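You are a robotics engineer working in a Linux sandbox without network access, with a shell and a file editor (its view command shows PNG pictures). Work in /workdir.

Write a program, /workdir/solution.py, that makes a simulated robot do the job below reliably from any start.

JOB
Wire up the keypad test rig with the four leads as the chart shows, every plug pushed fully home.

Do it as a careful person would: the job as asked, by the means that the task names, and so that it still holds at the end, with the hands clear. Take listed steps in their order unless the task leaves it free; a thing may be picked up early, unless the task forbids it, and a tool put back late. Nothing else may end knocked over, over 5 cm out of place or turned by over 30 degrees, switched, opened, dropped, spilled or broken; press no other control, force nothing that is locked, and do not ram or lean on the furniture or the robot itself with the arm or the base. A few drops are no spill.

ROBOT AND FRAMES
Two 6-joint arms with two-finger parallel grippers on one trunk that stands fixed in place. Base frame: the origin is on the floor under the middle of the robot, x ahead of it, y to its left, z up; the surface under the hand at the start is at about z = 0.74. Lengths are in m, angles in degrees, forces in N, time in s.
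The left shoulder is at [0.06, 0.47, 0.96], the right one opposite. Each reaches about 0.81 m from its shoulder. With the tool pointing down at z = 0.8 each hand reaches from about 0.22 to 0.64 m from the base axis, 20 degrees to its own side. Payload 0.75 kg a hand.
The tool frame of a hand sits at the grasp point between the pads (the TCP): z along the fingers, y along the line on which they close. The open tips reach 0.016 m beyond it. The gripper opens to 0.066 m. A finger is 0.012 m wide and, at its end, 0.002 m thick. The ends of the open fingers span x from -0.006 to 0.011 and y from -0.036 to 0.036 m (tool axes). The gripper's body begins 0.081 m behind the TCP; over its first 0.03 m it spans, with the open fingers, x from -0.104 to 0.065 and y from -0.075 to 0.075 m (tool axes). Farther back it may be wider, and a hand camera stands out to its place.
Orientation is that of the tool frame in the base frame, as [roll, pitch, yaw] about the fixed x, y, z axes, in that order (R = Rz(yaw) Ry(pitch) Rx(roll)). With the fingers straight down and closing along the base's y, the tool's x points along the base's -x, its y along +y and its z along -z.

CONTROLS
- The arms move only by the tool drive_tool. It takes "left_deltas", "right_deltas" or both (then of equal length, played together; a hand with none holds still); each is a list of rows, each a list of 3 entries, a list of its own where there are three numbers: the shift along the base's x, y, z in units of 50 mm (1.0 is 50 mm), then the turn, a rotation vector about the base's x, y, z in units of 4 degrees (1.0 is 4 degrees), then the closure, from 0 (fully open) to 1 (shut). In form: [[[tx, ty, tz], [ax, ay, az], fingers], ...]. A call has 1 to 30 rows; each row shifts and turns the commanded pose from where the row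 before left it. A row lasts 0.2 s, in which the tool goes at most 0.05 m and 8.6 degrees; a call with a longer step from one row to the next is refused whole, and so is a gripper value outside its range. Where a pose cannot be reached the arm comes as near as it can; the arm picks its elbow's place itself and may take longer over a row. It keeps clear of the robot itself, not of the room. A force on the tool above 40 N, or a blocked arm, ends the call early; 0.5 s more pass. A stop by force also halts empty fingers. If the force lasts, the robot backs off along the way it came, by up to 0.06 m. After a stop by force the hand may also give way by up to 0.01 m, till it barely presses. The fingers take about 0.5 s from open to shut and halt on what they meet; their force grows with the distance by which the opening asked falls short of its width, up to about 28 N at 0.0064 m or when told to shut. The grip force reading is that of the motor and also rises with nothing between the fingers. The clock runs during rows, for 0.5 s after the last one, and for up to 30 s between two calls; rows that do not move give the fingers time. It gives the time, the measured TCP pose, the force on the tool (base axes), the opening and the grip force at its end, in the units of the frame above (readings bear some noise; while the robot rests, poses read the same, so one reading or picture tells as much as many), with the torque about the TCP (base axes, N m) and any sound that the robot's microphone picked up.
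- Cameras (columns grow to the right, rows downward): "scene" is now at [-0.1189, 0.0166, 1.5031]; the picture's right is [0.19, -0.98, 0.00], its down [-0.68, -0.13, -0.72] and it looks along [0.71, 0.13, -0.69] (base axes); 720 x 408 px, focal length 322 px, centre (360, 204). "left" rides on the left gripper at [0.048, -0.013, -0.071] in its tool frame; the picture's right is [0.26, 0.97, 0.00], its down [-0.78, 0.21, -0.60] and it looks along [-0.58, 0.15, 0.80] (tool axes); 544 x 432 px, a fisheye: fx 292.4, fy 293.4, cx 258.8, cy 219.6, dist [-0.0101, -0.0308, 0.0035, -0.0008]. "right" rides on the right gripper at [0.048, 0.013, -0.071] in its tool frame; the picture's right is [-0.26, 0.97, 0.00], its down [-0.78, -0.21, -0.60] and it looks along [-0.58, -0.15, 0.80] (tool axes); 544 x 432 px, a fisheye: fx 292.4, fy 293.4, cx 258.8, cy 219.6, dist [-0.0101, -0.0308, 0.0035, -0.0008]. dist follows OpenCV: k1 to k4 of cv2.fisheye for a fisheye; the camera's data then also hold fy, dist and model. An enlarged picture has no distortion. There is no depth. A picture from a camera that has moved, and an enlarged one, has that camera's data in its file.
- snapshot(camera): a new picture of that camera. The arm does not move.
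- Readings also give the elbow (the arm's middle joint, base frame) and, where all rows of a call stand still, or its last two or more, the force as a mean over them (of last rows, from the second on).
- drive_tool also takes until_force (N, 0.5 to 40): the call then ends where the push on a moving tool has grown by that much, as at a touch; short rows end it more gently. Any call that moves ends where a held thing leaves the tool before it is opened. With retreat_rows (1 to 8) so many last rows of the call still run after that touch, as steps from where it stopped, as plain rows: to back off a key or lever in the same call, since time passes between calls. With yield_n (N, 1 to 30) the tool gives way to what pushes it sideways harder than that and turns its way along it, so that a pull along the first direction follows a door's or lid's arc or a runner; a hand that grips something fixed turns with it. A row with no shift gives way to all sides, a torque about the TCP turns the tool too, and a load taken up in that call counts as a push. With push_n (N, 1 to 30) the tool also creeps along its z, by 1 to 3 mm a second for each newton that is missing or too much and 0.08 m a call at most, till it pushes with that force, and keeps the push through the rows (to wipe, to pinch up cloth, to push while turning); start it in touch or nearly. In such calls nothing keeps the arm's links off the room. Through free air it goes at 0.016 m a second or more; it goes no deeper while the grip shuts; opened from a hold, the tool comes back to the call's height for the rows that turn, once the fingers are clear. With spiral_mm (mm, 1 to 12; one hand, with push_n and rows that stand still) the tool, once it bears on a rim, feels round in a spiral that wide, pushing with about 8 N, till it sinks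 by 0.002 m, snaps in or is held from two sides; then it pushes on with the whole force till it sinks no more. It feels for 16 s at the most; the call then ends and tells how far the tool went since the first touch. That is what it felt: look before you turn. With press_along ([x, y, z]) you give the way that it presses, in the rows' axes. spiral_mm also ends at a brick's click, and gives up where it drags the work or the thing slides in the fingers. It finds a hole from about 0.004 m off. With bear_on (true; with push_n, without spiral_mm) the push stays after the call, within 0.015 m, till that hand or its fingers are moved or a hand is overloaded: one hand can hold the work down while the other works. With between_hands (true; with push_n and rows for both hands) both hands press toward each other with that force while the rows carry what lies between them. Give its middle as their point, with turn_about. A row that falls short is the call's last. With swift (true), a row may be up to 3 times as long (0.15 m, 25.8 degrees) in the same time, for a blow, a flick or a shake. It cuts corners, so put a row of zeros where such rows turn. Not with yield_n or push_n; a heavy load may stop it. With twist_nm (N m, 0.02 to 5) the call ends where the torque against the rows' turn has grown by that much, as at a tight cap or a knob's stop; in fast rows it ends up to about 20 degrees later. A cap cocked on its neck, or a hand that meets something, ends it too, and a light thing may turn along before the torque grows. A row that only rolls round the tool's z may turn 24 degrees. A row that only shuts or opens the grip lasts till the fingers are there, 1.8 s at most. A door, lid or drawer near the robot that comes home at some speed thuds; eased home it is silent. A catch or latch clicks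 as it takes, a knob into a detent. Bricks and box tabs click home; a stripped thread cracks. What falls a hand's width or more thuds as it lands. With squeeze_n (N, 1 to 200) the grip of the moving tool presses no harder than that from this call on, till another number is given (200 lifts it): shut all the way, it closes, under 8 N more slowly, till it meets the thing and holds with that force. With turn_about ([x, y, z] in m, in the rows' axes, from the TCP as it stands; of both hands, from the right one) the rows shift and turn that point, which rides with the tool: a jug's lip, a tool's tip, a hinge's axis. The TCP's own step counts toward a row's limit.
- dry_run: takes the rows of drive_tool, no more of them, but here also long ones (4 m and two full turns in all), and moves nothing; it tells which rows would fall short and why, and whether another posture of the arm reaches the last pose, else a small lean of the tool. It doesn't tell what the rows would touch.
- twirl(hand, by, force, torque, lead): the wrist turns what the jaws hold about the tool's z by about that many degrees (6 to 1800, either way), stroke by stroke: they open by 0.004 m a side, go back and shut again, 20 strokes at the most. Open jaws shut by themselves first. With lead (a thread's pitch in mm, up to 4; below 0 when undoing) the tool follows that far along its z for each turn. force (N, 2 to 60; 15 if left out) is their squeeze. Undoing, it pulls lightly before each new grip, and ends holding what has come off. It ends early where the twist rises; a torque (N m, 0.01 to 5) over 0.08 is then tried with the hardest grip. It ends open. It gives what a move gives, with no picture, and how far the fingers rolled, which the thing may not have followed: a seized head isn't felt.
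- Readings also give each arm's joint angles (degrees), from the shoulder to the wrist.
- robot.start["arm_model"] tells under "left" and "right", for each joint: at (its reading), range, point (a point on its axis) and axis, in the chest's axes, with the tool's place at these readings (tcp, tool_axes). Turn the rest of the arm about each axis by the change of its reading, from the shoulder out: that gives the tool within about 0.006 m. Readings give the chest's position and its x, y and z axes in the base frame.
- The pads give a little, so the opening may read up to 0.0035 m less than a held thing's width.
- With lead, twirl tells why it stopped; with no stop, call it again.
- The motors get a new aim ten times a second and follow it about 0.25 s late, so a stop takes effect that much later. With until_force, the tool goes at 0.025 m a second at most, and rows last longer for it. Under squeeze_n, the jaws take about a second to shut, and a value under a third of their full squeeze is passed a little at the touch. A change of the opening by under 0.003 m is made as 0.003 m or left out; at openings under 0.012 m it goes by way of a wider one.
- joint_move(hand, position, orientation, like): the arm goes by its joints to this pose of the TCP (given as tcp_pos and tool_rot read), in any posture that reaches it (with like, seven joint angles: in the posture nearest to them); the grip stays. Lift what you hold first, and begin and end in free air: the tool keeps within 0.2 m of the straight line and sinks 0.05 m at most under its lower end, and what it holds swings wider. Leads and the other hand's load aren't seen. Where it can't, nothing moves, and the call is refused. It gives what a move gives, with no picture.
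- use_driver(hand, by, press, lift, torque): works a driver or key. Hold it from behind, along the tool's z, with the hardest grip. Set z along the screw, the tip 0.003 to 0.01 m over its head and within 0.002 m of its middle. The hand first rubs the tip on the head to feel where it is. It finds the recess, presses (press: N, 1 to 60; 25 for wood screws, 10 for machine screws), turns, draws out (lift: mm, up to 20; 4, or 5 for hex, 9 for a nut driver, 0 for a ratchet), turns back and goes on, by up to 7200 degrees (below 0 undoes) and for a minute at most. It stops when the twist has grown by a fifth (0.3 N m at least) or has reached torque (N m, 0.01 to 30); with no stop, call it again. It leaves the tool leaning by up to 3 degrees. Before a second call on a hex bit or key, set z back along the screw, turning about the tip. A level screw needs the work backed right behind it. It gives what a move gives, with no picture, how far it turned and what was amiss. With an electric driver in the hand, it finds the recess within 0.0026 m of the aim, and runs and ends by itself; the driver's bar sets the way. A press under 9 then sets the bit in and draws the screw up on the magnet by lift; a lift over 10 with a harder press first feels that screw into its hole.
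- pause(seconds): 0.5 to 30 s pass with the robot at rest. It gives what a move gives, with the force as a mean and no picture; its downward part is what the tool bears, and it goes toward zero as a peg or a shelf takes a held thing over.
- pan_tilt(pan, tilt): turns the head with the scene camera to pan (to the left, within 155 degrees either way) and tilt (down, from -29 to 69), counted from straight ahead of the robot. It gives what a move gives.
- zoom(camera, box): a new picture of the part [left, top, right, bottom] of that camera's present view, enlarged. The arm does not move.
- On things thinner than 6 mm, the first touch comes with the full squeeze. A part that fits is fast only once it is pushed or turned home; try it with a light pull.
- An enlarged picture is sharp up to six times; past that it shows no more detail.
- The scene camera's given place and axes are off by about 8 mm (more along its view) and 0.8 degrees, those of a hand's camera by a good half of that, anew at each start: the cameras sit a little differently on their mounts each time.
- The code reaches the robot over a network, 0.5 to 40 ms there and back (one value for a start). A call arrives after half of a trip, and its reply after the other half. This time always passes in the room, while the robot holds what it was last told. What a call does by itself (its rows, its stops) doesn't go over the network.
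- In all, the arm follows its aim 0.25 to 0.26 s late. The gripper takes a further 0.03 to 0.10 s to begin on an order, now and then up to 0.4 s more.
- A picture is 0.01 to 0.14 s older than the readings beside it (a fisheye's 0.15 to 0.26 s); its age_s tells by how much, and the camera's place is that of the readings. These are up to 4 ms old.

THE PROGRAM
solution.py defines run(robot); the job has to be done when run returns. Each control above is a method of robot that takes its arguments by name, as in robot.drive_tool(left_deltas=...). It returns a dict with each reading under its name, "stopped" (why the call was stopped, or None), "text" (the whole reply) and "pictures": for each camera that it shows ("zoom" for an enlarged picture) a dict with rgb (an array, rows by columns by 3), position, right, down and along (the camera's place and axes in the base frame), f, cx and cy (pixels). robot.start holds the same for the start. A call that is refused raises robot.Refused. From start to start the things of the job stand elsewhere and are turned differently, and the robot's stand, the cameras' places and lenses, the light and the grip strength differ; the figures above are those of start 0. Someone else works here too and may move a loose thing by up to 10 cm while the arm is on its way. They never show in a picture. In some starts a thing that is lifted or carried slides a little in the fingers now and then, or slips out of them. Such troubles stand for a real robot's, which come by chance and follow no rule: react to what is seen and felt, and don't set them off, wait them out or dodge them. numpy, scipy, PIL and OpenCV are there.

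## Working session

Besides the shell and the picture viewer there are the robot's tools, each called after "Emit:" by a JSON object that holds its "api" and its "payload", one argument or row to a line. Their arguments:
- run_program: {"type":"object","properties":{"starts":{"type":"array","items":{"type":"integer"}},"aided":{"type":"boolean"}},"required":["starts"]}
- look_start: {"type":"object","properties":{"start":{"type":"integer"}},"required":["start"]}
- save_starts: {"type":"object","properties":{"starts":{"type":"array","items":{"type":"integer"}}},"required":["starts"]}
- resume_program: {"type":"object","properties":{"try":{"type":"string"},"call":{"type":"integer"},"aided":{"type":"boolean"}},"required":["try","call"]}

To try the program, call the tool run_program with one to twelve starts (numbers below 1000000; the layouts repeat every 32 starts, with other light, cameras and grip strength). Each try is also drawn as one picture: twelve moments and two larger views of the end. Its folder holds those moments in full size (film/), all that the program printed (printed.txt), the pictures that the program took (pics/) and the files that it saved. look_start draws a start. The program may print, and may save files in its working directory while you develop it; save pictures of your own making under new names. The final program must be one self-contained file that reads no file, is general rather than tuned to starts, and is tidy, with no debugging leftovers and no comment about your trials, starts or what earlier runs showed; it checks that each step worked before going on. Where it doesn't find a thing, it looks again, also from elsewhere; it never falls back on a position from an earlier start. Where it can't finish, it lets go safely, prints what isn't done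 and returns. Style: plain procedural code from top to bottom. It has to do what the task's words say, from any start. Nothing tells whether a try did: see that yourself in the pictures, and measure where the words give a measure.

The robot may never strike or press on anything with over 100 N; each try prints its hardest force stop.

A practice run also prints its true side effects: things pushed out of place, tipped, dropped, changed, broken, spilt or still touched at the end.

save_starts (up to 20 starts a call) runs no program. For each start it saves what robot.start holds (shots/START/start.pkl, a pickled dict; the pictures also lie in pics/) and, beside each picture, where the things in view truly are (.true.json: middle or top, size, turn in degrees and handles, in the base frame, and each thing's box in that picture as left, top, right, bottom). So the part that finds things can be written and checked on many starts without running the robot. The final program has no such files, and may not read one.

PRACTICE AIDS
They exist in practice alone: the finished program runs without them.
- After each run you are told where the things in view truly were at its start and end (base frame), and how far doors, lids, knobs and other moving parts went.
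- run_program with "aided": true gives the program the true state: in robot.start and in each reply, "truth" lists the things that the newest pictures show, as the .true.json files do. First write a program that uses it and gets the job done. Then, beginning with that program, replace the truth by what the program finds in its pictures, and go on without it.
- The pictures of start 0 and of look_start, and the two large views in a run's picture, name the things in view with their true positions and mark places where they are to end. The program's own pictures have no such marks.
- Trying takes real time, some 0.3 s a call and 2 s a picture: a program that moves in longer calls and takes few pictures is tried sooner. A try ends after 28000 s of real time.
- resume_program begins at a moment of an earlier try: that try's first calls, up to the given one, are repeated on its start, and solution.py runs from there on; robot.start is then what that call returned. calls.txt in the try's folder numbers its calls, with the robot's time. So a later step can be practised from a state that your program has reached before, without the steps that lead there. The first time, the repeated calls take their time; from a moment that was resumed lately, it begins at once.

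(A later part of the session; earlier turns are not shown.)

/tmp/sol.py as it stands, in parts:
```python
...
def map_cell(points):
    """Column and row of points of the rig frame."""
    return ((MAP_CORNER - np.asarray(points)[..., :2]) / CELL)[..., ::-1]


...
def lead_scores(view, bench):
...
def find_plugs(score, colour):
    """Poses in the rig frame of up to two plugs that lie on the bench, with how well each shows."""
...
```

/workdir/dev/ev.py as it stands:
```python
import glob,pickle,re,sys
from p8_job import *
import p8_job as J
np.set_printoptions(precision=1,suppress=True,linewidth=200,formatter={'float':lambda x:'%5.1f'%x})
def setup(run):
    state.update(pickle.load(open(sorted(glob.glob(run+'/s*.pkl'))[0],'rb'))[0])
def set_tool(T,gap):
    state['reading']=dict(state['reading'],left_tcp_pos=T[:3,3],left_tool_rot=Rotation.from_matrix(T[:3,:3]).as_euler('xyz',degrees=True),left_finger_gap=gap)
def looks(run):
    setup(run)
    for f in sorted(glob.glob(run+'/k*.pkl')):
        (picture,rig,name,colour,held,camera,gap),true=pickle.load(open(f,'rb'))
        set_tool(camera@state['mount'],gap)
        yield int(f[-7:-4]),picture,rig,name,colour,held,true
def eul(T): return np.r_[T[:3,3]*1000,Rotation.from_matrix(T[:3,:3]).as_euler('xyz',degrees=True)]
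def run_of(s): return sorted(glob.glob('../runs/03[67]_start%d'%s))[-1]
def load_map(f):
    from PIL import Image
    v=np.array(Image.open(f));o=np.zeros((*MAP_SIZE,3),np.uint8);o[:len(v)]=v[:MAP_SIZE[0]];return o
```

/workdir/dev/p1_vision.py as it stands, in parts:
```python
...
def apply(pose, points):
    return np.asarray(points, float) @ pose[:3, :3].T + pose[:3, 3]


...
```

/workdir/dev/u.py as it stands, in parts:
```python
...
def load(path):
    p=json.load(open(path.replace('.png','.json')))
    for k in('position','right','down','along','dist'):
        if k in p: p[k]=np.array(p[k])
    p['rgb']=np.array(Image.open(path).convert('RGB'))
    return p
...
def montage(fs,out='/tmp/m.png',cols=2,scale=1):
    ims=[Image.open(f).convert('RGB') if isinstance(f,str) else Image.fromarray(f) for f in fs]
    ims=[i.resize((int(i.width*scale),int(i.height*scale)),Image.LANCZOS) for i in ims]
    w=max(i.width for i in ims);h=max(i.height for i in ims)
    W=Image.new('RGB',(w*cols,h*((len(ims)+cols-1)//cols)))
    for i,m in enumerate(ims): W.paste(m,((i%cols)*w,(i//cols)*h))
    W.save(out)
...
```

View /tmp/m.png

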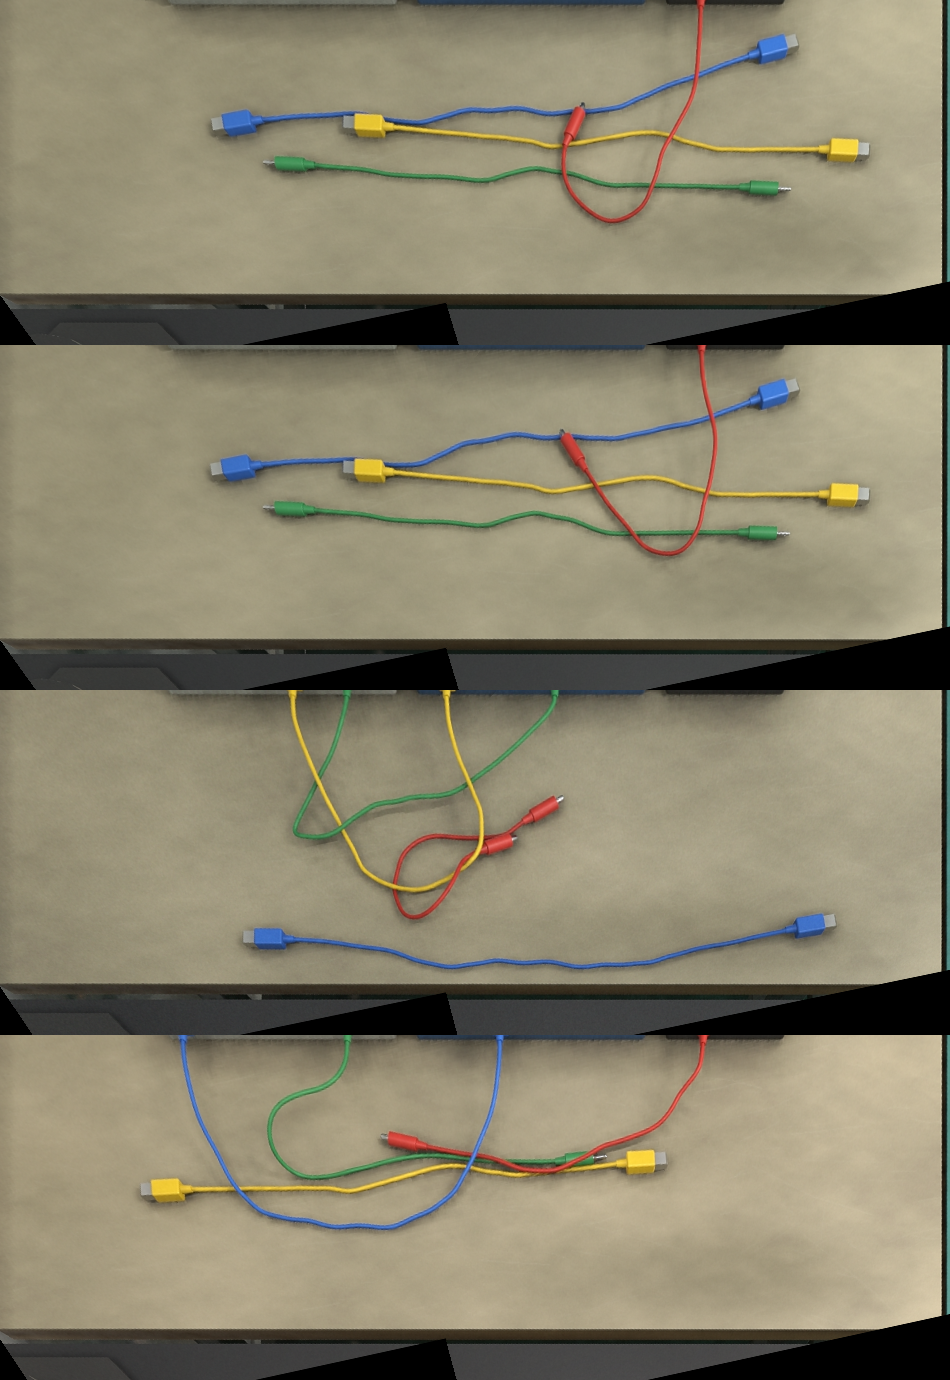

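```bash
cd /workdir/runs; for s in 3 6 7 15; do echo "== $s"; grep -a "\* \|STOP" 043_start$s/log.txt | grep -v "^ *\[" | cut -c1-120; done
```

```text
== 3
  46.4  * step yellow tug -1.43 [-45.08 161.58] [-20.  22. -12.] 0.03 [-160.63  -61.21]
  86.1  * step green connect 0.36 [-104.19  228.6 ] [ 0. 20.  0.] TRIG [-199.9   319.11]
 139.9  * pushed TRIG True [17.63  1.18 -2.51] 8.67
 148.7  * step green connect 0.00 [-114.06 -148.34] [ 0. 26.  0.] START None
 199.5  * pushed START True [18.47  0.8  -2.09] 8.73
 209.3  * step red connect 2.78 [-80.93 295.55] [-8. 26. -8.] LAMP [-203.14  417.46]
 273.2  * pushed LAMP False [12.02  0.9  -7.  ] 15.73
 276.5  * pushed LAMP False [11.25  0.22 -7.05] 0.00
 317.8  * pushed LAMP False [13.    1.23 -7.16] 13.16
 321.1  * pushed LAMP False [12.33  0.5  -7.02] 0.00
 340.0  * FAILED
 355.0  * step red connect 0.79 [-78.69  91.36] [ 0. 26.  0.] LAMP [-83.06 403.39]
 416.6  * pushed LAMP False [11.22  1.15 -6.23] 13.28
 419.9  * pushed LAMP False [10.94  0.45 -6.5 ] 0.00
 457.2  * pushed LAMP False [11.7   0.96 -6.88] 8.59
 460.4  * pushed LAMP False [11.32  0.49 -6.84] 0.00
 479.0  * FAILED
 494.2  * step red tug 4.95 [-167.59  119.95] [ 0. 22.  0.] 0.02 [-119.38  181.21]
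 536.8  * step red connect 0.64 [-154.65  109.69] [ 0. 26.  0.] LAMP [-148.39  129.44]
 596.1  * pushed LAMP False [10.9   1.04 -6.28] 13.71
 599.4  * pushed LAMP False [10.39  0.32 -6.08] 0.00
 638.8  * pushed LAMP False [12.55  0.96 -6.34] 11.28
 642.1  * pushed LAMP False [12.07  0.32 -6.4 ] 0.00
 660.6  * FAILED
 675.8  * step red tug 4.63 [-177.18  -24.87] [-180.   22.    0.] 0.02 [-179.6  -58.7]
 738.1  * step red tug 4.98 [-183.39  -69.06] [-180.   22.    0.] 0.02 [-99.66  81.31]
 779.9  * step red tug 4.80 [-178.52   51.7 ] [-180.   22.    0.] 0.02 [-118.65  119.9 ]
 822.3  * FAILED
 833.7  * step yellow connect 4.12 [-211.46  166.05] [ 0. 20.  8.] C [-228.18  377.34]
 892.3  * pushed C True [15.6   0.72 -2.19] 8.49
 901.3  * step yellow tug 4.67 [-109.77  -34.98] [ 0. 22.  0.] 0.02 [-161.36  -39.95]
 939.4  * step yellow connect 0.00 [-115.7   -62.81] [ 0. 26.  0.] ROWS None
 962.0  * FAILED
 975.2  * step yellow connect 0.00 [-116.28  -13.88] [ 0. 26.  0.] ROWS None
1023.6  * pushed ROWS True [17.39  0.98 -0.79] 8.57
1032.8  * step red connect 4.58 [-127.9   102.32] [ 0. 26.  0.] LAMP [-83.76 385.91]
1091.7  * pushed LAMP False [11.97  0.7  -6.75] 10.73
1095.0  * pushed LAMP False [11.62  0.17 -6.92] 0.00
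1131.9  * pushed LAMP False [11.74  1.03 -6.37] 8.69
1135.2  * pushed LAMP False [11.25  0.68 -6.24] 0.00
1153.8  * FAILED
1169.0  * step red connect 2.37 [-135.27  168.49] [ 0. 26.  0.] LAMP [-134.51  147.78]
1227.4  * pushed LAMP False [11.43  1.48 -6.07] 13.53
1235.7  * pushed LAMP False [11.46  0.69 -6.21] 6.27
1272.6  * pushed LAMP False [11.66  0.9  -6.34] 8.68
1276.1  * pushed LAMP False [11.21  0.56 -6.24] 0.00
1317.8  * pushed LAMP True [16.24  1.13 -4.79] 14.06
1327.8  * step red connect 0.00 [-124.54   -7.67] [ 0. 26.  0.] 5 V None
1376.8  * pushed 5 V False [ 9.24 -1.15 -6.88] 8.31
1380.1  * pushed 5 V False [ 8.8  -1.59 -6.81] 0.00
1398.6  * FAILED
1415.0  * step red tug 4.63 [-177.47   -8.73] [-180.   22.    0.] 0.02 [-198.64   20.  ]
1472.2  * step red tug 4.63 [-184.13    7.1 ] [-180.   22.    0.] 0.02 [-158.76  -20.55]
1521.0  * step red connect 2.58 [-122.32  -61.54] [ 8. 26.  8.] 5 V None
1559.9  * FAILED
1576.3  * step red tug 4.77 [-169.27   38.01] [-180.   22.    0.] 0.02 [-218.88  -19.23]
1633.5  * step red tug 4.63 [-190.59  -20.14] [-180.   22.    0.] 0.02 [-158.76  -40.55]
1676.2  * FAILED
1689.0  * step red connect 4.60 [-137.7   -41.28] [ 0. 26.  8.] 5 V None
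1748.5  STOP stopped in row 3 (left hand): the force on the tool passed its limit at 40 N (the readings
1768.4  STOP stopped in row 9 (left hand): the force on the tool passed its limit at 40 N (the readings
1783.1  * FAILED
1799.5  * step red tug 4.65 [-171.72   12.32] [-180.   22.    0.] 0.02 [-198.94  -19.15]
1846.8  * step red connect 2.00 [-158.62    7.78] [ 0. 26. 16.] 5 V None
1896.1  * pushed 5 V False [ 6.16 -0.58 -7.21] 8.72
1899.4  * pushed 5 V False [ 5.85 -1.01 -7.99] 0.00
1916.8  * FAILED
1933.2  * step red connect 4.00 [-111.32  -11.94] [ 0. 26.  0.] 5 V None
1984.4  * pushed 5 V False [ 7.91 -0.44 -6.53] 10.92
1987.7  * pushed 5 V False [ 7.57 -1.24 -6.5 ] 0.00
2025.0  * pushed 5 V False [ 9.49 -0.58 -7.1 ] 10.71
2028.3  * pushed 5 V False [ 8.87 -1.32 -7.22] 0.00
2046.7  * FAILED
2063.1  * step red tug 4.68 [-166.64    5.41] [ 0. 22.  0.] 0.02 [-160.15  -41.35]
2101.4  * step red tug 4.64 [-178.39  -33.9 ] [-180.   22.    0.] 0.02 [-158.82    0.68]
2145.4  * step red tug 4.67 [-160.89   -4.77] [ 0. 22.  0.] 0.02 [-160.31  -41.32]
2182.6  * step red connect 4.00 [-146.33   12.88] [ 0. 26.  0.] 5 V None
2237.6  * pushed 5 V False [ 6.49 -0.03 -7.32] 13.16
2240.9  * pushed 5 V False [ 5.03 -0.79 -7.55] 0.00
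2258.3  * FAILED
== 6
  46.1  * step red connect 0.56 [-155.77  184.13] [ 0. 26.  0.] 5 V [-222.26  377.13]
 109.0  * pushed 5 V False [ 6.92 -3.68 -5.14] 13.52
 112.2  * pushed 5 V False [ 5.29 -3.99 -5.49] 0.00
 153.4  STOP stopped in row 1 (left hand): the force on the tool passed its limit at 40 N (the readings
 165.9  STOP stopped in row 2 (left hand): the force on the tool passed its limit at 40 N (the readings
 200.3  STOP stopped in row 3 (left hand): the force on the tool passed its limit at 40 N (the readings
 204.8  * pushed 5 V False [ 8.53 -3.01 -5.24] 3.54
 221.6  * FAILED
 239.0  * step red connect 0.79 [-122.31   62.82] [ 0. 26.  0.] 5 V [-139.4   51.1]
 294.7  * pushed 5 V False [ 6.77 -4.32 -5.65] 13.71
 297.9  * pushed 5 V False [ 4.81 -4.42 -6.4 ] 0.00
 316.9  * FAILED
 334.2  * step red connect 0.57 [-124.84    0.11] [ 0. 26.  0.] 5 V [-163.06  223.42]
 395.5  * pushed 5 V False [ 6.75 -4.88 -5.02] 15.95
 398.7  * pushed 5 V False [ 5.44 -5.6  -5.41] 0.00
 417.5  * FAILED
 434.8  * step red connect 0.79 [-78.16 -23.51] [ 0. 26.  0.] 5 V [-103.13  296.25]
 500.9  STOP stopped in row 4 (left hand): the force on the tool passed its limit at 40 N (the readings
 501.6  * pushed 5 V False [ 7.65 -4.38 -4.84] 0.00
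 540.5  * pushed 5 V False [ 5.62 -4.36 -4.46] 11.06
 544.0  * pushed 5 V False [ 3.74 -2.07 -6.27] 0.00
 562.5  * FAILED
 579.9  * step green connect 3.23 [-86.38 300.23] [ 0. 26. -8.] TRIG [-222.95  417.1 ]
 634.1  * pushed TRIG True [16.17  0.69 -1.47] 8.13
 643.9  * step green connect 0.00 [-71.61 -45.73] [ 0. 26.  0.] START None
 697.0  * pushed START True [16.4  -0.14 -2.49] 10.55
 707.3  * step yellow connect 0.30 [-83.67 147.3 ] [ 0. 26.  0.] C [-103.7   274.28]
 756.1  * pushed C True [14.27  0.84 -0.79] 8.35
 765.5  * step yellow connect 0.00 [-209.66 -144.98] [ 0. 26.  0.] ROWS None
 815.6  * pushed ROWS True [13.51 -0.29 -0.48] 8.38
 825.5  * step red tug -2.73 [-126.06    1.47] [-180.   22.    0.] 0.02 [-220.87    1.04]
 847.1  * FAILED
 854.5  * step red tug -2.72 [-124.69    1.7 ] [-180.   22.    0.] 0.02 [-220.94    0.98]
 876.0  * FAILED
 883.4  * step red tug -2.71 [-120.43    2.91] [-180.   22.    0.] 0.02 [-221.03    0.89]
 904.6  * FAILED
 912.0  * step red tug 4.80 [-117.81    4.5 ] [-180.   22.    0.] 0.02 [-221.04    0.87]
 933.2  * FAILED
 941.1  * step red tug 4.79 [-118.73    3.54] [-180.   22.    0.] 0.02 [-221.04    0.87]
 962.7  * FAILED
 970.1  * step red tug 4.82 [-110.1     2.91] [-180.   22.    0.] 0.02 [-221.07  -19.16]
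 991.9  * FAILED
 999.5  * step red tug 4.82 [-109.55    2.31] [-180.   22.    0.] 0.02 [-221.01  -19.09]
1021.5  * FAILED
1028.9  * step red tug 4.83 [-108.05    4.33] [-180.   22.    0.] 0.02 [-221.13  -19.24]
1050.6  * FAILED
1058.0  * step red tug 4.83 [-108.47    3.88] [-180.   22.    0.] 0.02 [-221.07  -19.16]
1079.3  * FAILED
1087.2  * step red tug 4.83 [-106.68    7.01] [-180.   22.    0.] 0.02 [-221.18  -19.32]
1108.5  * FAILED
1116.1  * step red tug 4.84 [-104.19    8.65] [-180.   22.    0.] 0.02 [-221.15  -19.28]
1137.7  * FAILED
1145.5  * step red tug 4.96 [-210.27   80.34] [ 0. 22.  0.] 0.02 [-119.39  181.21]
1173.5  * FAILED
1181.1  * step blue connect 3.50 [-247.83  275.49] [ 0. 20.  0.] A [-99.49 379.1 ]
1234.0  * pushed A True [12.79  0.53 -0.4 ] 8.18
1243.3  * step blue connect 0.00 [-222.58 -144.68] [ 0. 26.  0.] COLS None
1295.2  * pushed COLS True [14.16  0.2  -0.72] 8.86
1322.7  * step red tug 4.84 [-202.36   65.07] [ 0. 22.  0.] 0.02 [-201.35  -39.91]
1364.6  * step red connect 0.33 [-61.91  -4.36] [ 0. 26.  0.] 5 V [-81.84   1.33]
1423.2  * pushed 5 V False [ 6.65 -4.36 -4.47] 15.69
1426.4  * pushed 5 V False [ 5.22 -4.88 -4.66] 0.00
1445.4  * FAILED
1462.7  * step red connect 4.00 [-126.     -4.43] [ 0. 26.  0.] 5 V [-146.58   -6.85]
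1522.2  * pushed 5 V False [ 8.67 -4.72 -5.  ] 18.24
1525.5  * pushed 5 V False [ 6.58 -5.22 -5.48] 0.00
1544.3  * FAILED
1561.6  * step red tug 4.63 [-182.4   -13.47] [ 0. 22.  0.] 0.02 [-200.92   21.  ]
1600.5  * step red connect 0.64 [-151.91    9.25] [ 0. 26.  0.] 5 V [-172.55   11.1 ]
1650.2  * pushed 5 V True [ 9.85  0.67 -1.08] 8.41
1660.9  * step red connect 0.00 [-239.3  -159.03] [ 0. 26.  0.] LAMP None
1721.2  * pushed LAMP True [16.43 -1.22 -2.92] 16.27
== 7
  44.9  * step yellow tug -1.21 [-83.1   58.99] [ 0. 22.  0.] 0.02 [-160.51 -101.26]
  83.1  * step green connect 0.74 [-88.75 243.16] [ 0. 26.  0.] TRIG [-196.34  416.88]
 135.5  * pushed TRIG True [18.22  0.55 -1.29] 8.52
 144.8  * step green connect 4.55 [-172.93  -70.02] [-15.  26.  -8.] START None
 197.3  * pushed START True [19.59  0.02 -3.02] 13.57
 207.6  * step red connect 0.89 [-107.57  134.41] [ 0. 26.  0.] LAMP [-222.05  257.16]
 266.2  * pushed LAMP False [11.4   0.5  -6.22] 13.49
 269.4  * pushed LAMP False [11.05  0.41 -6.03] 0.00
 305.1  * pushed LAMP False [10.38  0.1  -6.15] 8.06
 309.0  * pushed LAMP False [ 9.94  0.1  -6.05] 1.01
 327.1  * FAILED
 343.6  * step yellow connect 0.57 [-73.76  87.54] [ 0. 20.  0.] C [-170.89  276.8 ]
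 392.9  * pushed C True [14.32  0.24 -0.43] 7.03
 402.8  * step yellow connect 0.00 [-114.33 -187.12] [ 0. 26.  0.] ROWS None
 452.7  * pushed ROWS True [15.01  0.08 -0.7 ] 9.38
 462.4  * step red tug 4.82 [-176.11   24.17] [-180.   22.    0.] 0.02 [-118.64  119.94]
 513.8  * step red connect 0.69 [-61.58 104.55] [ 0. 26.  0.] LAMP [-81.41  98.53]
 568.1  * pushed LAMP False [ 9.34  0.49 -6.63] 13.80
 571.3  * pushed LAMP False [ 8.94  0.4  -6.33] 0.00
 611.5  * pushed LAMP False [11.47  0.15 -7.09] 13.17
 614.9  * pushed LAMP False [11.07  0.03 -6.8 ] 0.00
 633.1  * FAILED
 648.9  * step red connect 0.53 [-130.44   -7.13] [ 0. 26.  0.] LAMP [-151.16   -7.62]
 697.1  * pushed LAMP True [13.64  0.14 -2.32] 8.84
 707.6  * step red tug 4.89 [-168.38    7.23] [ 0. 22.  0.] 0.02 [-180.35 -101.31]
 744.4  * step red connect 2.00 [-159.98   11.83] [ 0. 26.  0.] 5 V None
 803.9  * pushed 5 V False [ 8.91 -1.89 -5.98] 18.27
 807.1  * pushed 5 V False [ 8.83 -2.44 -6.02] 0.00
 845.9  * pushed 5 V False [10.03 -3.01 -6.88] 10.89
 849.1  * pushed 5 V False [ 9.83 -3.11 -6.73] 0.00
 867.6  * FAILED
 884.8  * step red tug 4.97 [-198.12  -22.17] [-180.   22.    0.] 0.02 [-140.55  -78.76]
 926.5  * step red connect 4.00 [-144.07   -9.25] [ 0. 26.  0.] 5 V None
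 979.6  * pushed 5 V False [ 9.19 -2.23 -6.03] 10.94
 982.8  * pushed 5 V False [ 9.01 -2.37 -5.96] 0.00
1023.1  * pushed 5 V False [ 9.65 -3.01 -6.73] 11.22
1026.3  * pushed 5 V False [ 9.34 -3.11 -6.6 ] 0.00
1044.7  * FAILED
1061.9  * step red tug 4.83 [-208.48  -77.72] [-180.   22.    0.] 0.02 [-159.99 -118.64]
1104.9  * step red connect 0.00 [-102.67  -22.62] [ 0. 26.  0.] 5 V None
1158.8  * pushed 5 V False [ 8.25 -2.36 -5.7 ] 13.46
1162.0  * pushed 5 V False [ 8.05 -2.69 -5.63] 0.00
1200.7  * pushed 5 V False [10.01 -2.53 -5.64] 11.23
1203.9  * pushed 5 V False [ 9.98 -2.92 -5.67] 0.00
1222.2  * FAILED
1239.5  * step red tug 4.84 [-211.67  -71.91] [-180.   22.    0.] 0.02 [-160.03 -118.64]
1281.4  * step red tug 4.67 [-142.32  -76.97] [ 0. 22.  0.] 0.02 [-180.45  -81.28]
1320.2  * FAILED
1328.3  * step red connect 4.00 [-84.64 -29.59] [ 0. 26.  0.] 5 V None
1380.0  * pushed 5 V False [ 8.16 -2.23 -5.98] 11.20
1383.2  * pushed 5 V False [ 7.91 -2.57 -5.89] 0.00
1421.1  * pushed 5 V False [ 8.44 -2.55 -6.13] 11.19
1424.3  * pushed 5 V False [ 8.26 -2.8  -5.92] 0.00
1462.6  * pushed 5 V False [ 8.81 -2.64 -5.97] 11.04
1465.8  * pushed 5 V False [ 5.48 -2.43 -5.93] 0.00
1484.2  * FAILED
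1501.4  * step red tug 5.46 [-220.19  -93.35] [160.  22.   0.] 0.03 [-140.29 -138.67]
1541.7  * step red tug 4.64 [-129.84  -66.64] [ 0. 22.  0.] 0.02 [-161.28  -39.54]
1570.4  * FAILED
1578.4  * step red tug 4.85 [-142.1   -57.51] [ 0. 22.  0.] 0.02 [-161.01  -19.09]
1625.7  * FAILED
1633.7  * step red tug 4.82 [-142.64  -57.49] [ 0. 22.  0.] 0.02 [-161.    -19.09]
1669.4  STOP stopped in row 1 (left hand): the force on the tool passed its limit at 40 N (the readings
1669.4  * FAILED
1676.5  * step red tug 4.89 [-156.26  -72.09] [ 0. 22.  0.] 0.02 [-120.48  -81.27]
1712.7  * step red tug 5.26 [-192.63 -108.78] [-180.   22.    0.] 0.02 [-159.61 -138.7 ]
1754.7  * step red tug 4.97 [-128.74  -51.7 ] [ 0. 22.  0.] 0.02 [-161.11  -19.22]
1801.3  * step red connect 1.64 [-110.27  -48.07] [ 0. 26.  0.] 5 V None
1849.5  * pushed 5 V True [12.01 -0.42 -1.88] 8.72
1860.0  * step blue connect 0.00 [-194.83  436.28] [ 0. 20.  0.] A [-194.41  417.39]
1912.6  * pushed A True [14.58  0.31 -1.56] 11.33
1922.3  * step blue connect 0.00 [-132.01 -123.78] [ 0. 26.  0.] COLS None
1971.2  * pushed COLS True [13.97 -0.34 -0.35] 8.34
== 15
  45.1  * step red tug -1.21 [-33.85 112.94] [-40.  22. -12.] 0.03 [-163.33  241.68]
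  84.8  * step red connect 2.68 [-82.   257.68] [ 0. 26.  0.] 5 V [-203.07  403.46]
 140.8  * pushed 5 V True [ 9.21 -1.96 -0.85] 11.10
 151.3  * step blue connect 0.00 [-174.85  449.  ] [ 0. 26.  0.] A [-175.89  428.31]
 201.6  * pushed A True [12.65 -1.28 -0.49] 8.30
 210.4  * step blue connect 0.00 [-192.85 -107.89] [ 0. 26.  0.] COLS None
 261.2  * pushed COLS True [11.65 -1.44 -0.65] 8.75
 271.1  * step green connect 3.68 [-137.84  284.31] [ 0. 26.  0.] TRIG [-102.84  417.04]
 323.7  * pushed TRIG True [14.16 -1.28 -2.17] 8.07
 333.6  * step green connect 3.36 [-75.3  260.85] [-15.  26. -22.] START None
 344.2  * FAILED
 353.6  * step green tug 5.87 [-48.53 206.06] [-160.   22.   12.] 0.03 [-160.17  203.73]
 400.6  STOP stopped in row 1 (left hand): the force on the tool passed its limit at 40 N (the readings
 400.6  * FAILED
 407.2  * step red connect 3.26 [-93.26 135.44] [ 0. 26.  0.] LAMP None
 473.9  * pushed LAMP True [19.89 -3.96 -2.68] 25.95
 484.6  * step green tug 4.97 [-112.33    8.98] [ 0. 22.  0.] 0.02 [-221.09   80.81]
 538.0  * step green tug 4.71 [-198.66   63.8 ] [ 0. 22.  0.] 0.02 [-220.55   -1.24]
 576.1  * step green connect 0.00 [-171.07   16.15] [ 0. 26.  0.] START None
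 627.0  * pushed START True [14.91 -1.83 -1.82] 13.21
 637.1  * step yellow connect 0.00 [-154.84  376.82] [ 0. 26.  0.] C [-154.84  356.1 ]
 687.8  * pushed C True [12.31 -1.51 -0.65] 9.18
 697.0  * step yellow connect 0.00 [-127.  -112.8] [ 0. 26.  0.] ROWS None
 749.5  * pushed ROWS True [13.16 -1.58 -1.94] 10.94
 759.8  * step again 5 V 1.08
 788.3  * pushed 5 V False [10.52 -2.94 -2.06] 10.61
```

```bash
cd /workdir/runs; awk '$1>330 && $1<410' 043_start15/log.txt | cut -c1-200; echo; awk '$1>1630 && $1<1672' 043_start7/log.txt | cut -c1-200; grep -a -h "cable gap" 04[34]_start*/log.txt 039_start*/log.txt | awk '{print $4}' | sort | uniq -c
```

```text
 333.6  outs {'5 V': np.float64(1.2), 'A': np.float64(0.3), 'COLS': np.float64(0.3), 'TRIG': np.float64(-0.2)}
 333.6 #053 survey call 255
 333.6    options red [(array([-102.57,  141.73]), 77)] 0 [(8.2, 'connect')]
 333.6    options green [(array([-75.3 , 260.85]), 119)] 0 [(3.4, 'connect')]
 333.6    options yellow [(array([-154.84,  376.67]), 90), (array([-125.11, -123.99]), -84)] 6 [(6.5, 'connect'), (11.5, 'connect')]
 333.6  * step green connect 3.36 [-75.3  260.85] [-15.  26. -22.] START None
 344.2 #054 plug green 0.00 0.22
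 344.2    off [-22.67  26.22 -21.28] mm [0.   0.13 1.37] deg
 344.2  * FAILED
 353.6  outs {'5 V': np.float64(1.2), 'A': np.float64(0.3), 'COLS': np.float64(0.3), 'TRIG': np.float64(-0.2)}
 353.6 #055 survey call 264
 353.6    options red [(array([-102.59,  141.72]), 77)] 0 [(10.7, 'connect')]
 353.6    options green [(array([-67.61, 260.75]), 111)] 0 [(7.4, 'connect'), (5.9, 'tug')]
 353.6    options yellow [(array([-154.86,  376.65]), 90), (array([-125.12, -123.98]), -84)] 6 [(6.5, 'connect'), (11.5, 'connect')]
 353.6  * step green tug 5.87 [-48.53 206.06] [-160.   22.   12.] 0.03 [-160.17  203.73]
 361.9 #056   cable 25
 363.2 #057   cable 25
 367.6    touch 9.60 [-89.98 191.18 -23.78] [1.  1.4 7.7]
 369.5    touch 0.50 [-89.68 191.08 -24.28] [1.4 1.  7.9]
 369.5 #058   cable 22
 369.5    aside -20.36 [-53.49  22.12  12.06] [-89.68 191.08 -24.28] [1.4 1.  7.9]
 375.4    touch 8.90 [-108.28  183.38  -21.98] [-1.   3.  10.4]
 377.3    touch 0.20 [-108.08  183.48  -22.18] [-0.6  2.4  9.7]
 377.3 #059   cable 24
 377.3    aside -23.84 [-44.19  23.09  11.99] [-108.08  183.48  -22.18] [-0.6  2.4  9.7]
 383.3    touch 8.30 [-129.28  172.88  -19.78] [-2.6  4.8  9.2]
 385.2    touch 0.40 [-128.78  172.58  -20.18] [-1.4  3.4  8.1]
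 385.2 #060   cable 25
 385.2    aside 6.37 [-32.72  23.    12.11] [-128.78  172.58  -20.18] [-1.4  3.4  8.1]
 390.0    touch 10.10 [-129.48  172.08  -20.28] [-0.1  1.6  4.8]
 391.9    touch 2.40 [-129.08  171.78  -22.68] [-1.6  2.5  4.5]
 393.9    touch -0.10 [-128.68  171.58  -22.58] [-0.2  1.8  7.7]
 394.6    preload [-128.58  171.68  -22.98] [-5.6  3.4 13.5]
 395.9    cable gap 0.0000 [-130.38  170.28  -25.18] [-4.3  3.1 10.3]
 399.1    touch 0.10 [-127.68  175.78  -23.98] [-0.1  2.8  8. ]
 399.8    preload [-127.38  175.98  -23.98] [-3.3  4.7 23.6]
 400.6  STOP stopped in row 1 (left hand): the force on the tool passed its limit at 40 N (the readings
 400.6    cable gap 0.0000 [-130.78  170.38  -25.38] [-1.2 -0.4  2. ]
 400.6  * FAILED
 407.2  outs {'5 V': np.float64(1.1), 'A': np.float64(0.3), 'COLS': np.float64(0.3), 'TRIG': np.float64(-0.0)}
 407.2 #061 survey call 303
 407.2    options red [(array([-93.26, 135.44]), 73)] 3 [(3.3, 'connect')]
 407.2    options green [(array([-116.21,  -65.86]), -93)] 0 [(11.0, 'connect'), (5.3, 'tug')]
 407.2    options yellow [(array([-154.85,  376.79]), 90), (array([-125.08, -123.93]), -84)] 3 [(3.8, 'connect'), (9.0, 'connect')]
 407.2  * step red connect 3.26 [-93.26 135.44] [ 0. 26.  0.] LAMP None

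1633.7  outs {'TRIG': np.float64(-0.4), 'START': np.float64(-0.1), 'C': np.float64(0.2), 'ROWS': np.float64(-0.1), 'LAMP': np.float64(-0.2)}
1633.7 #175 survey call 1178
1633.7    options red [(array([-102.27,  -16.24]), 41)] 0 [(9.1, 'connect'), (4.8, 'tug')]
1633.7    options blue [(array([-190.42,  470.62]), 82), (array([-188.89,  -98.71]), -93)] 0 [(2.2, 'connect'), (13.1, 'connect')]
1633.7  * step red tug 4.82 [-142.64  -57.49] [ 0. 22.  0.] 0.02 [-161.    -19.09]
1642.1 #176   cable 25
1643.4 #177   cable 25
1647.8    touch 13.90 [-151.72  -55.8   -28.43] [-7.6 14.7 12.7]
1649.7    touch 0.00 [-151.72  -55.7   -28.43] [-6.  13.9 10.1]
1649.7 #178   cable 25
1649.7    aside -5.50 [54.43 21.89  0.21] [-151.72  -55.7   -28.43] [-6.  13.9 10.1]
1655.6    touch 10.00 [-152.52  -53.    -23.83] [ 1.7 -1.1  4. ]
1657.5    touch 4.80 [-152.42  -53.3   -28.63] [-1.3  3.8 10.5]
1659.4    touch -0.10 [-152.42  -53.3   -28.53] [-1.2  2.7  9.7]
1659.4 #179   cable 25
1659.4    aside -2.13 [54.74 21.53 -1.58] [-152.42  -53.3   -28.53] [-1.2  2.7  9.7]
1662.6    touch 0.00 [-154.52  -51.8   -28.83] [-2.7  5.5  9.2]
1663.4    preload [-154.52  -51.9   -28.83] [-1.8  2.  16.2]
1664.8    cable gap 0.0002 [-155.32  -51.8   -28.73] [-3.8  5.4 15.2]
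1668.0    touch 0.00 [-154.12  -53.4   -28.63] [-1.1 -0.6  8. ]
1668.7    preload [-153.92  -53.6   -28.73] [ 2.2 -5.7 20. ]
1669.4  STOP stopped in row 1 (left hand): the force on the tool passed its limit at 40 N (the readings
1669.4    cable gap 0.0050 [-155.52  -53.2   -28.63] [ 1.8 -4.6  0.1]
1669.4  * FAILED
      8 0.0000
      1 0.0002
      1 0.0003
      1 0.0006
      2 0.0008
      2 0.0009
      1 0.0011
      1 0.0017
      1 0.0018
      1 0.0019
      3 0.0020
      3 0.0021
      8 0.0022
      6 0.0023
      8 0.0025
     10 0.0027
      4 0.0028
      3 0.0029
      1 0.0037
      1 0.0042
      1 0.0050
     11 0.0109
```

```bash
cd /workdir/dev; python -c "
from u import *
r='../runs/043_start15/'
montage([r+'d%03d.jpg'%i for i in (54,56,57,58,59,60)],cols=3,scale=0.7)
"; ls ../runs/043_start15/pics | head -20
```

```text
000_left.json
000_left.png
000_right.json
000_right.png
000_scene.json
000_scene.png
004_zoom.json
004_zoom.png
007_scene.json
007_scene.png
008_zoom.json
008_zoom.png
009_zoom.json
009_zoom.png
010_zoom.json
010_zoom.png
011_zoom.json
011_zoom.png
012_zoom.json
012_zoom.png
```

View /tmp/m.png

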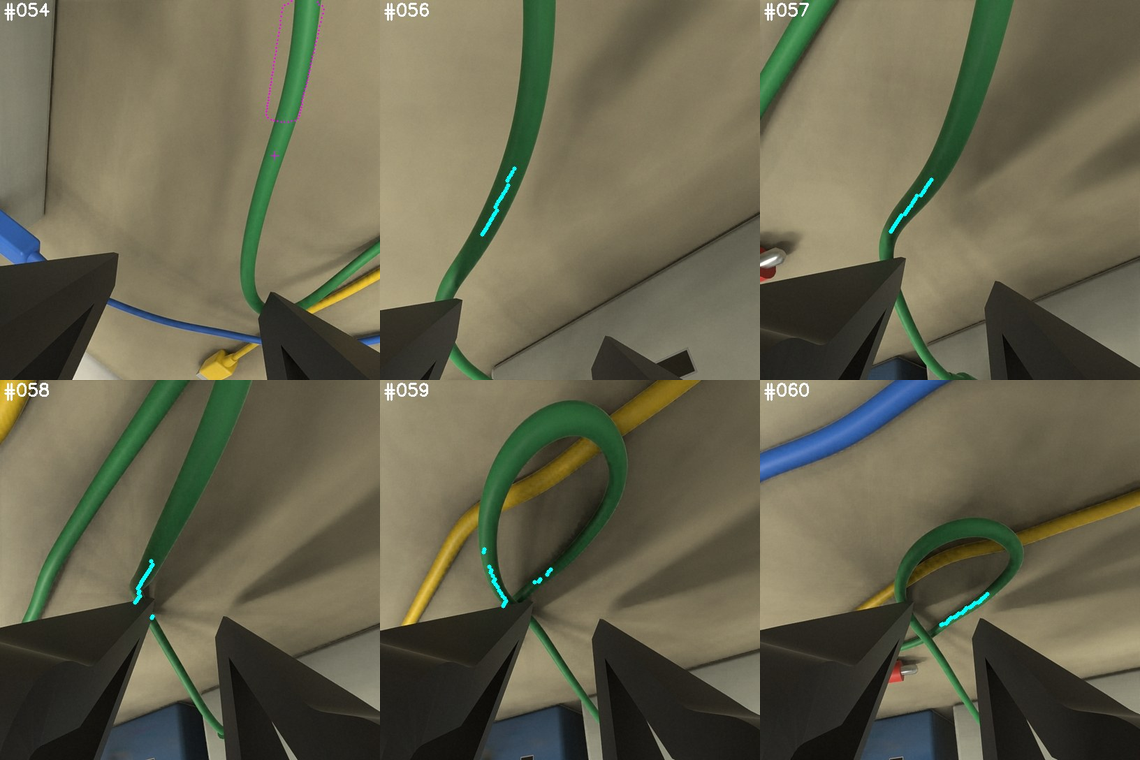

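```bash
cd /workdir/dev; cat > q.py <<'E'
from ev import *
from u import montage
rows=[]
for f in sorted(glob.glob('../runs/0[34]*_start*/m*.png')):
    if int(f.split('/')[2][:3])<37: continue
    s=pickle.load(open(f.replace('/m','/s').replace('.png','.pkl'),'rb'))[0]
    log=open(f.rsplit('/',1)[0]+'/log.txt').read()
    hand='#%s hand'%f[-7:-4] in log
    view=load_map(f);sc=lead_scores(view,s['bench']['left' if hand else 'scene'])
    for c,ends in s['wiring'].items():
        n=sum(e not in s['seated'] for e in ends)
        if not n: continue
        P=find_plugs(sc[c],c)
        for i,(p,q) in enumerate(P): rows.append((f,c,i<n,q,p,hand))
        if len(P)<n and not hand: rows.append((f,c,True,0,None,hand))
pickle.dump(rows,open('q.pkl','wb'))
q=np.array([r[3] for r in rows if r[2]]);print(len(q),np.histogram(q,[0,.5,.6,.65,.7,.75,.8,.85,.9,.95,1.1])[0])
q=np.array([r[3] for r in rows if not r[2]]);print(len(q),np.histogram(q,[0,.5,.6,.65,.7,.75,.8,.85,.9,.95,1.1])[0])
E
time python q.py
```

```text
1153 [   0    1    5    7   31    9   10   18   62 1010]
108 [ 0  0  2 30 46 24  6  0  0  0]
real	6m54.898s
user	6m22.066s
sys	0m30.530s
```

```bash
cd /workdir/dev; cat > q2.py <<'E'
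from ev import *
from u import montage
rows=pickle.load(open('q.pkl','rb'))
def crop(r):
    f,c,used,q,p,hand=r;v=load_map(f)
    u,w=map_cell(apply(p,[-.014,0,0]))
    im=cv2.resize(cv2.getRectSubPix(v,(80,80),(float(u),float(w))),None,fx=1.75,fy=1.75,interpolation=cv2.INTER_CUBIC)
    t=(map_cell(apply(p,[.012,0,0]))-[u,w])*1.75+70
    cv2.circle(im,(int(t[0]),int(t[1])),3,(255,0,255),1)
    cv2.putText(im,'%.2f %s %s'%(q,c[0],'H' if hand else ''),(2,12),0,.45,(255,255,255),1)
    cv2.putText(im,f[8:11]+'_'+f.split('start')[1][:-4],(2,136),0,.4,(255,255,255),1)
    return im
def dedupe(R):
    out=[]
    for r in R:
        if not any(r[0][:20]==o[0][:20] and r[1]==o[1] and np.linalg.norm(r[4][:3,3]-o[4][:3,3])<.005 for o in out): out.append(r)
    return out
A=dedupe(sorted([r for r in rows if r[2] and r[3]<.92],key=lambda r:r[3]))
B=dedupe(sorted([r for r in rows if not r[2]],key=lambda r:-r[3]))[:16]
print(len(A))
montage([crop(r) for r in A[:48]+B],cols=8)
E
python q2.py
```

```text
78
```

View /tmp/m.png

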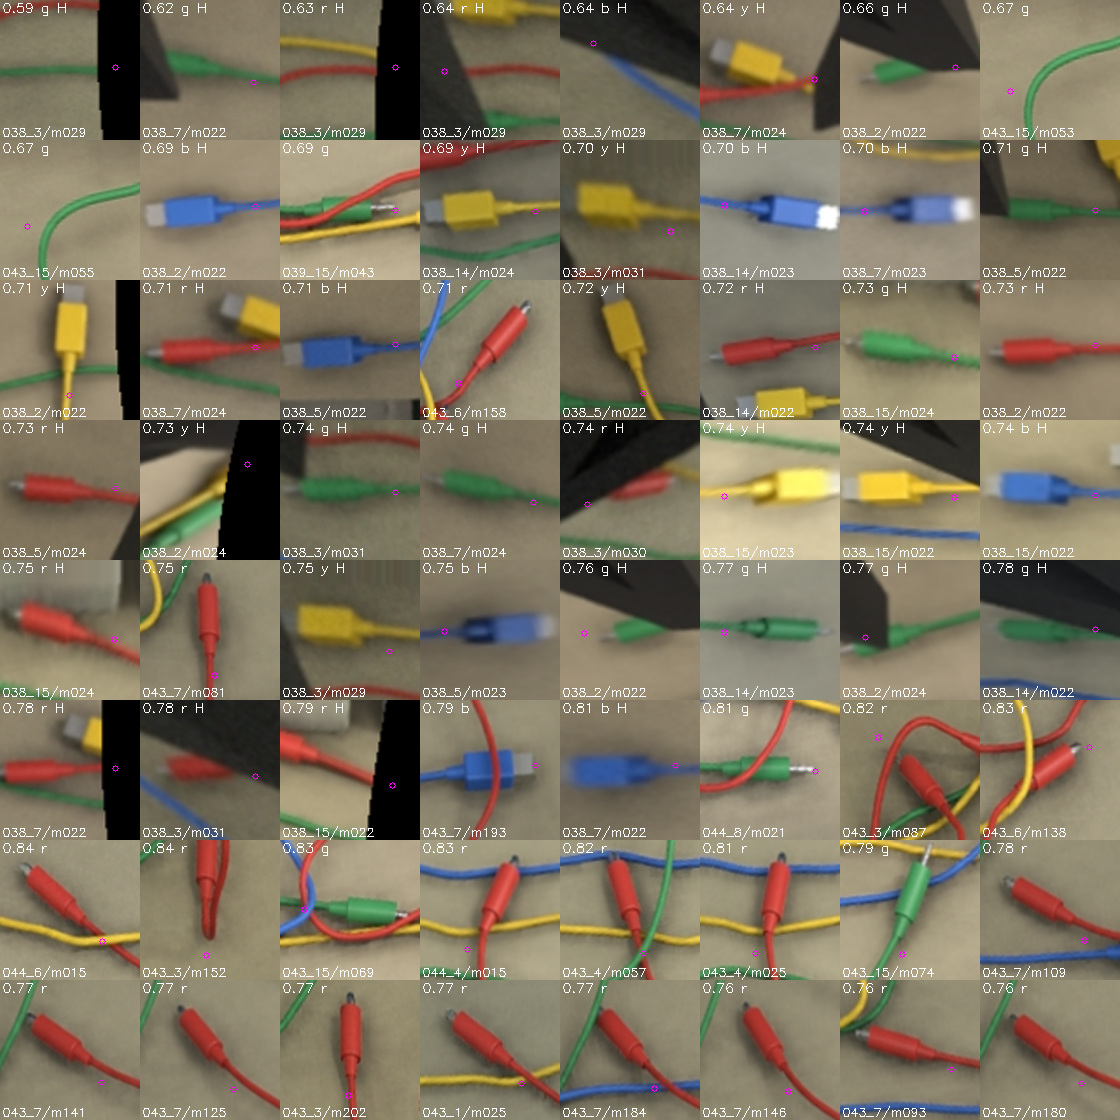

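```bash
cd /workdir/runs; for f in 04[34]_start*/log.txt 039_start*/log.txt 03[678]_start*/log.txt; do grep -a "cable gap\|step.*tug\|aside\|preload\|carried" $f | awk -v f=$f '/step/{if(l)print l; l=f" "$1":"} /aside/{l=l" a"sprintf("%.1f",$3)} /preload/{g=$NF; if(g=="]")g=$(NF-1); l=l" F"g} /cable gap/{l=l" gap="$4} /carried/{l=l" carried="$3} END{if(l)print l}'; done | grep -v 0.0109 | sed 's/\/log.txt//;s/_start/_/' | cut -c1-130
```

```text
043_1 194.2: a-0.5 F14.5] gap=0.0023 carried=0.0023
043_15 45.1: a-0.6 F15.6] gap=0.0020 F20. gap=0.0029 carried=0.0029
043_15 353.6: a-20.4 a-23.8 a6.4 F13.5] gap=0.0000 F23.6] gap=0.0000
043_15 484.6: a4.4 a3.4 F14.2] gap=0.0018 F16.8] gap=0.0020 carried=0.0017
043_15 538.0: a-2.2 F17.7] gap=0.0022 carried=0.0020
043_3 46.4: a0.8 F12.9] gap=0.0028 carried=0.0028
043_3 494.2: a0.2 F13.3] gap=0.0025 carried=0.0025
043_3 675.8: a5.7 a-4.0 a-0.3 F15.2] gap=0.0025 carried=0.0025
043_3 738.1: a3.1 F16.8] gap=0.0022 carried=0.0022
043_3 779.9: a8.8 a1.1 F14.4] gap=0.0006 F20.8] gap=0.0003
043_3 901.3: a3.8 F12.6] gap=0.0025 carried=0.0025
043_3 1415.0: a-21.6 a-2.8 F14.4] gap=0.0025 carried=0.0022
043_3 1472.2: a1.3 F14.7] gap=0.0022 carried=0.0020
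043_3 1576.3: a-5.2 a-3.1 F13.8] gap=0.0025 carried=0.0022
043_3 1633.5: a11.2 a1.2 F13.7] gap=0.0000 F19. gap=0.0000
043_3 1799.5: a0.7 F15.4] gap=0.0022 carried=0.0022
043_3 2063.1: a-0.8 F16.9] gap=0.0028 carried=0.0028
043_3 2101.4: a2.0 F15.4] gap=0.0022 carried=0.0020
043_3 2145.4: a1.5 F14.5] gap=0.0022 carried=0.0022
043_4 116.4: a-1.6 F16.4] gap=0.0027 carried=0.0023
043_4 525.2: a-0.2 F10.5] gap=0.0023 carried=0.0023
043_6 1145.5: a-1.0 F19.5] gap=0.0009 F9.5] gap=0.0009
043_6 1322.7: a-1.7 F16.6] gap=0.0019 F7.9] gap=0.0022 carried=0.0019
043_6 1561.6: a-3.6 F14.7] gap=0.0028 carried=0.0028
043_7 44.9: a-2.5 F16.5] gap=0.0021 carried=0.0021
043_7 462.4: a3.6 F13.6] gap=0.0011 F18.7] gap=0.0017 carried=0.0015
043_7 707.6: a4.0 F16.5] gap=0.0021 carried=0.0021
043_7 884.8: a2.3 F15.4] gap=0.0027 carried=0.0023
043_7 1061.9: a-3.7 F12.9] gap=0.0027 carried=0.0027
043_7 1239.5: a1.7 F13.5] gap=0.0023 carried=0.0021
043_7 1281.4: a-6.9 a-2.9 F14.4] gap=0.0008 F20.3] gap=0.0008
043_7 1501.4: a3.0 F10.7] gap=0.0023 carried=0.0021
043_7 1541.7: a-1.4 F13.2] gap=0.0000 F19.3] gap=0.0000
043_7 1578.4: a-5.6 a7.8 a-12.2 F17.2] gap=0.0000 F21. gap=0.0000
043_7 1633.7: a-5.5 a-2.1 F16.2] gap=0.0002 F20. gap=0.0050
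043_7 1676.5: a-0.8 F13.8] gap=0.0025 carried=0.0025
043_7 1712.7: a-2.7 F13.2] gap=0.0025 carried=0.0023
043_7 1754.7: a-6.5 a-2.5 F14.3] gap=0.0021 carried=0.0021
044_15 30.9: a-1.9 F13.3] gap=0.0023 carried=0.0000
044_15 67.9: a-2.3 F17.7] gap=0.0027 carried=0.0023
044_15 169.6: a2.8 F15.5] gap=0.0027 carried=0.0026
044_3 31.3: a0.1 F18.3] gap=0.0042 carried=0.0028
044_4 101.3: a-0.2 F14.5] gap=0.0027 carried=0.0027
044_4 136.1: a3.5 F16.9] gap=0.0027 carried=0.0023
044_7 30.6: a-1.4 F14.2] gap=0.0023 carried=0.0023
044_7 130.5: a-4.4 a3.2 F12.6] gap=0.0029 carried=0.0027
039_15 45.1: a-1.0 F18.4] gap=0.0020 F22.8] gap=0.0029 carried=0.0029
039_15 318.1: a0.5 F20.6] gap=0.0027 carried=0.0026
039_15 661.4: a1.7 F15.6] gap=0.0025 carried=0.0023
039_2 45.7: a-4.9 a-4.8 a-2.0 F18.7] gap=0.0022 carried=0.0022
039_2 439.1: a-0.8 F14.6] gap=0.0028 carried=0.0028
039_5 45.4: a-0.3 F17.1] gap=0.0037 carried=0.0036
039_5 152.2: a2.7 F11.8] gap=0.0027 carried=0.0027
039_7 44.8: a-2.5 F16.3] gap=0.0027 carried=0.0025
038_14 44.7: a-1.4 F26.2] gap=0.0026 carried=0.0024
038_15 45.0: a-3.2 F15.7] gap=0.0016 carried=0.0000
038_2 45.5: a-2.2 F16.5] gap=0.0028 carried=0.0025
038_5 45.5: a-1.6 F16.7] gap=0.0044 carried=0.0027
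038_7 44.7: a-0.1 F16.5] gap=0.0027 carried=0.0023
```

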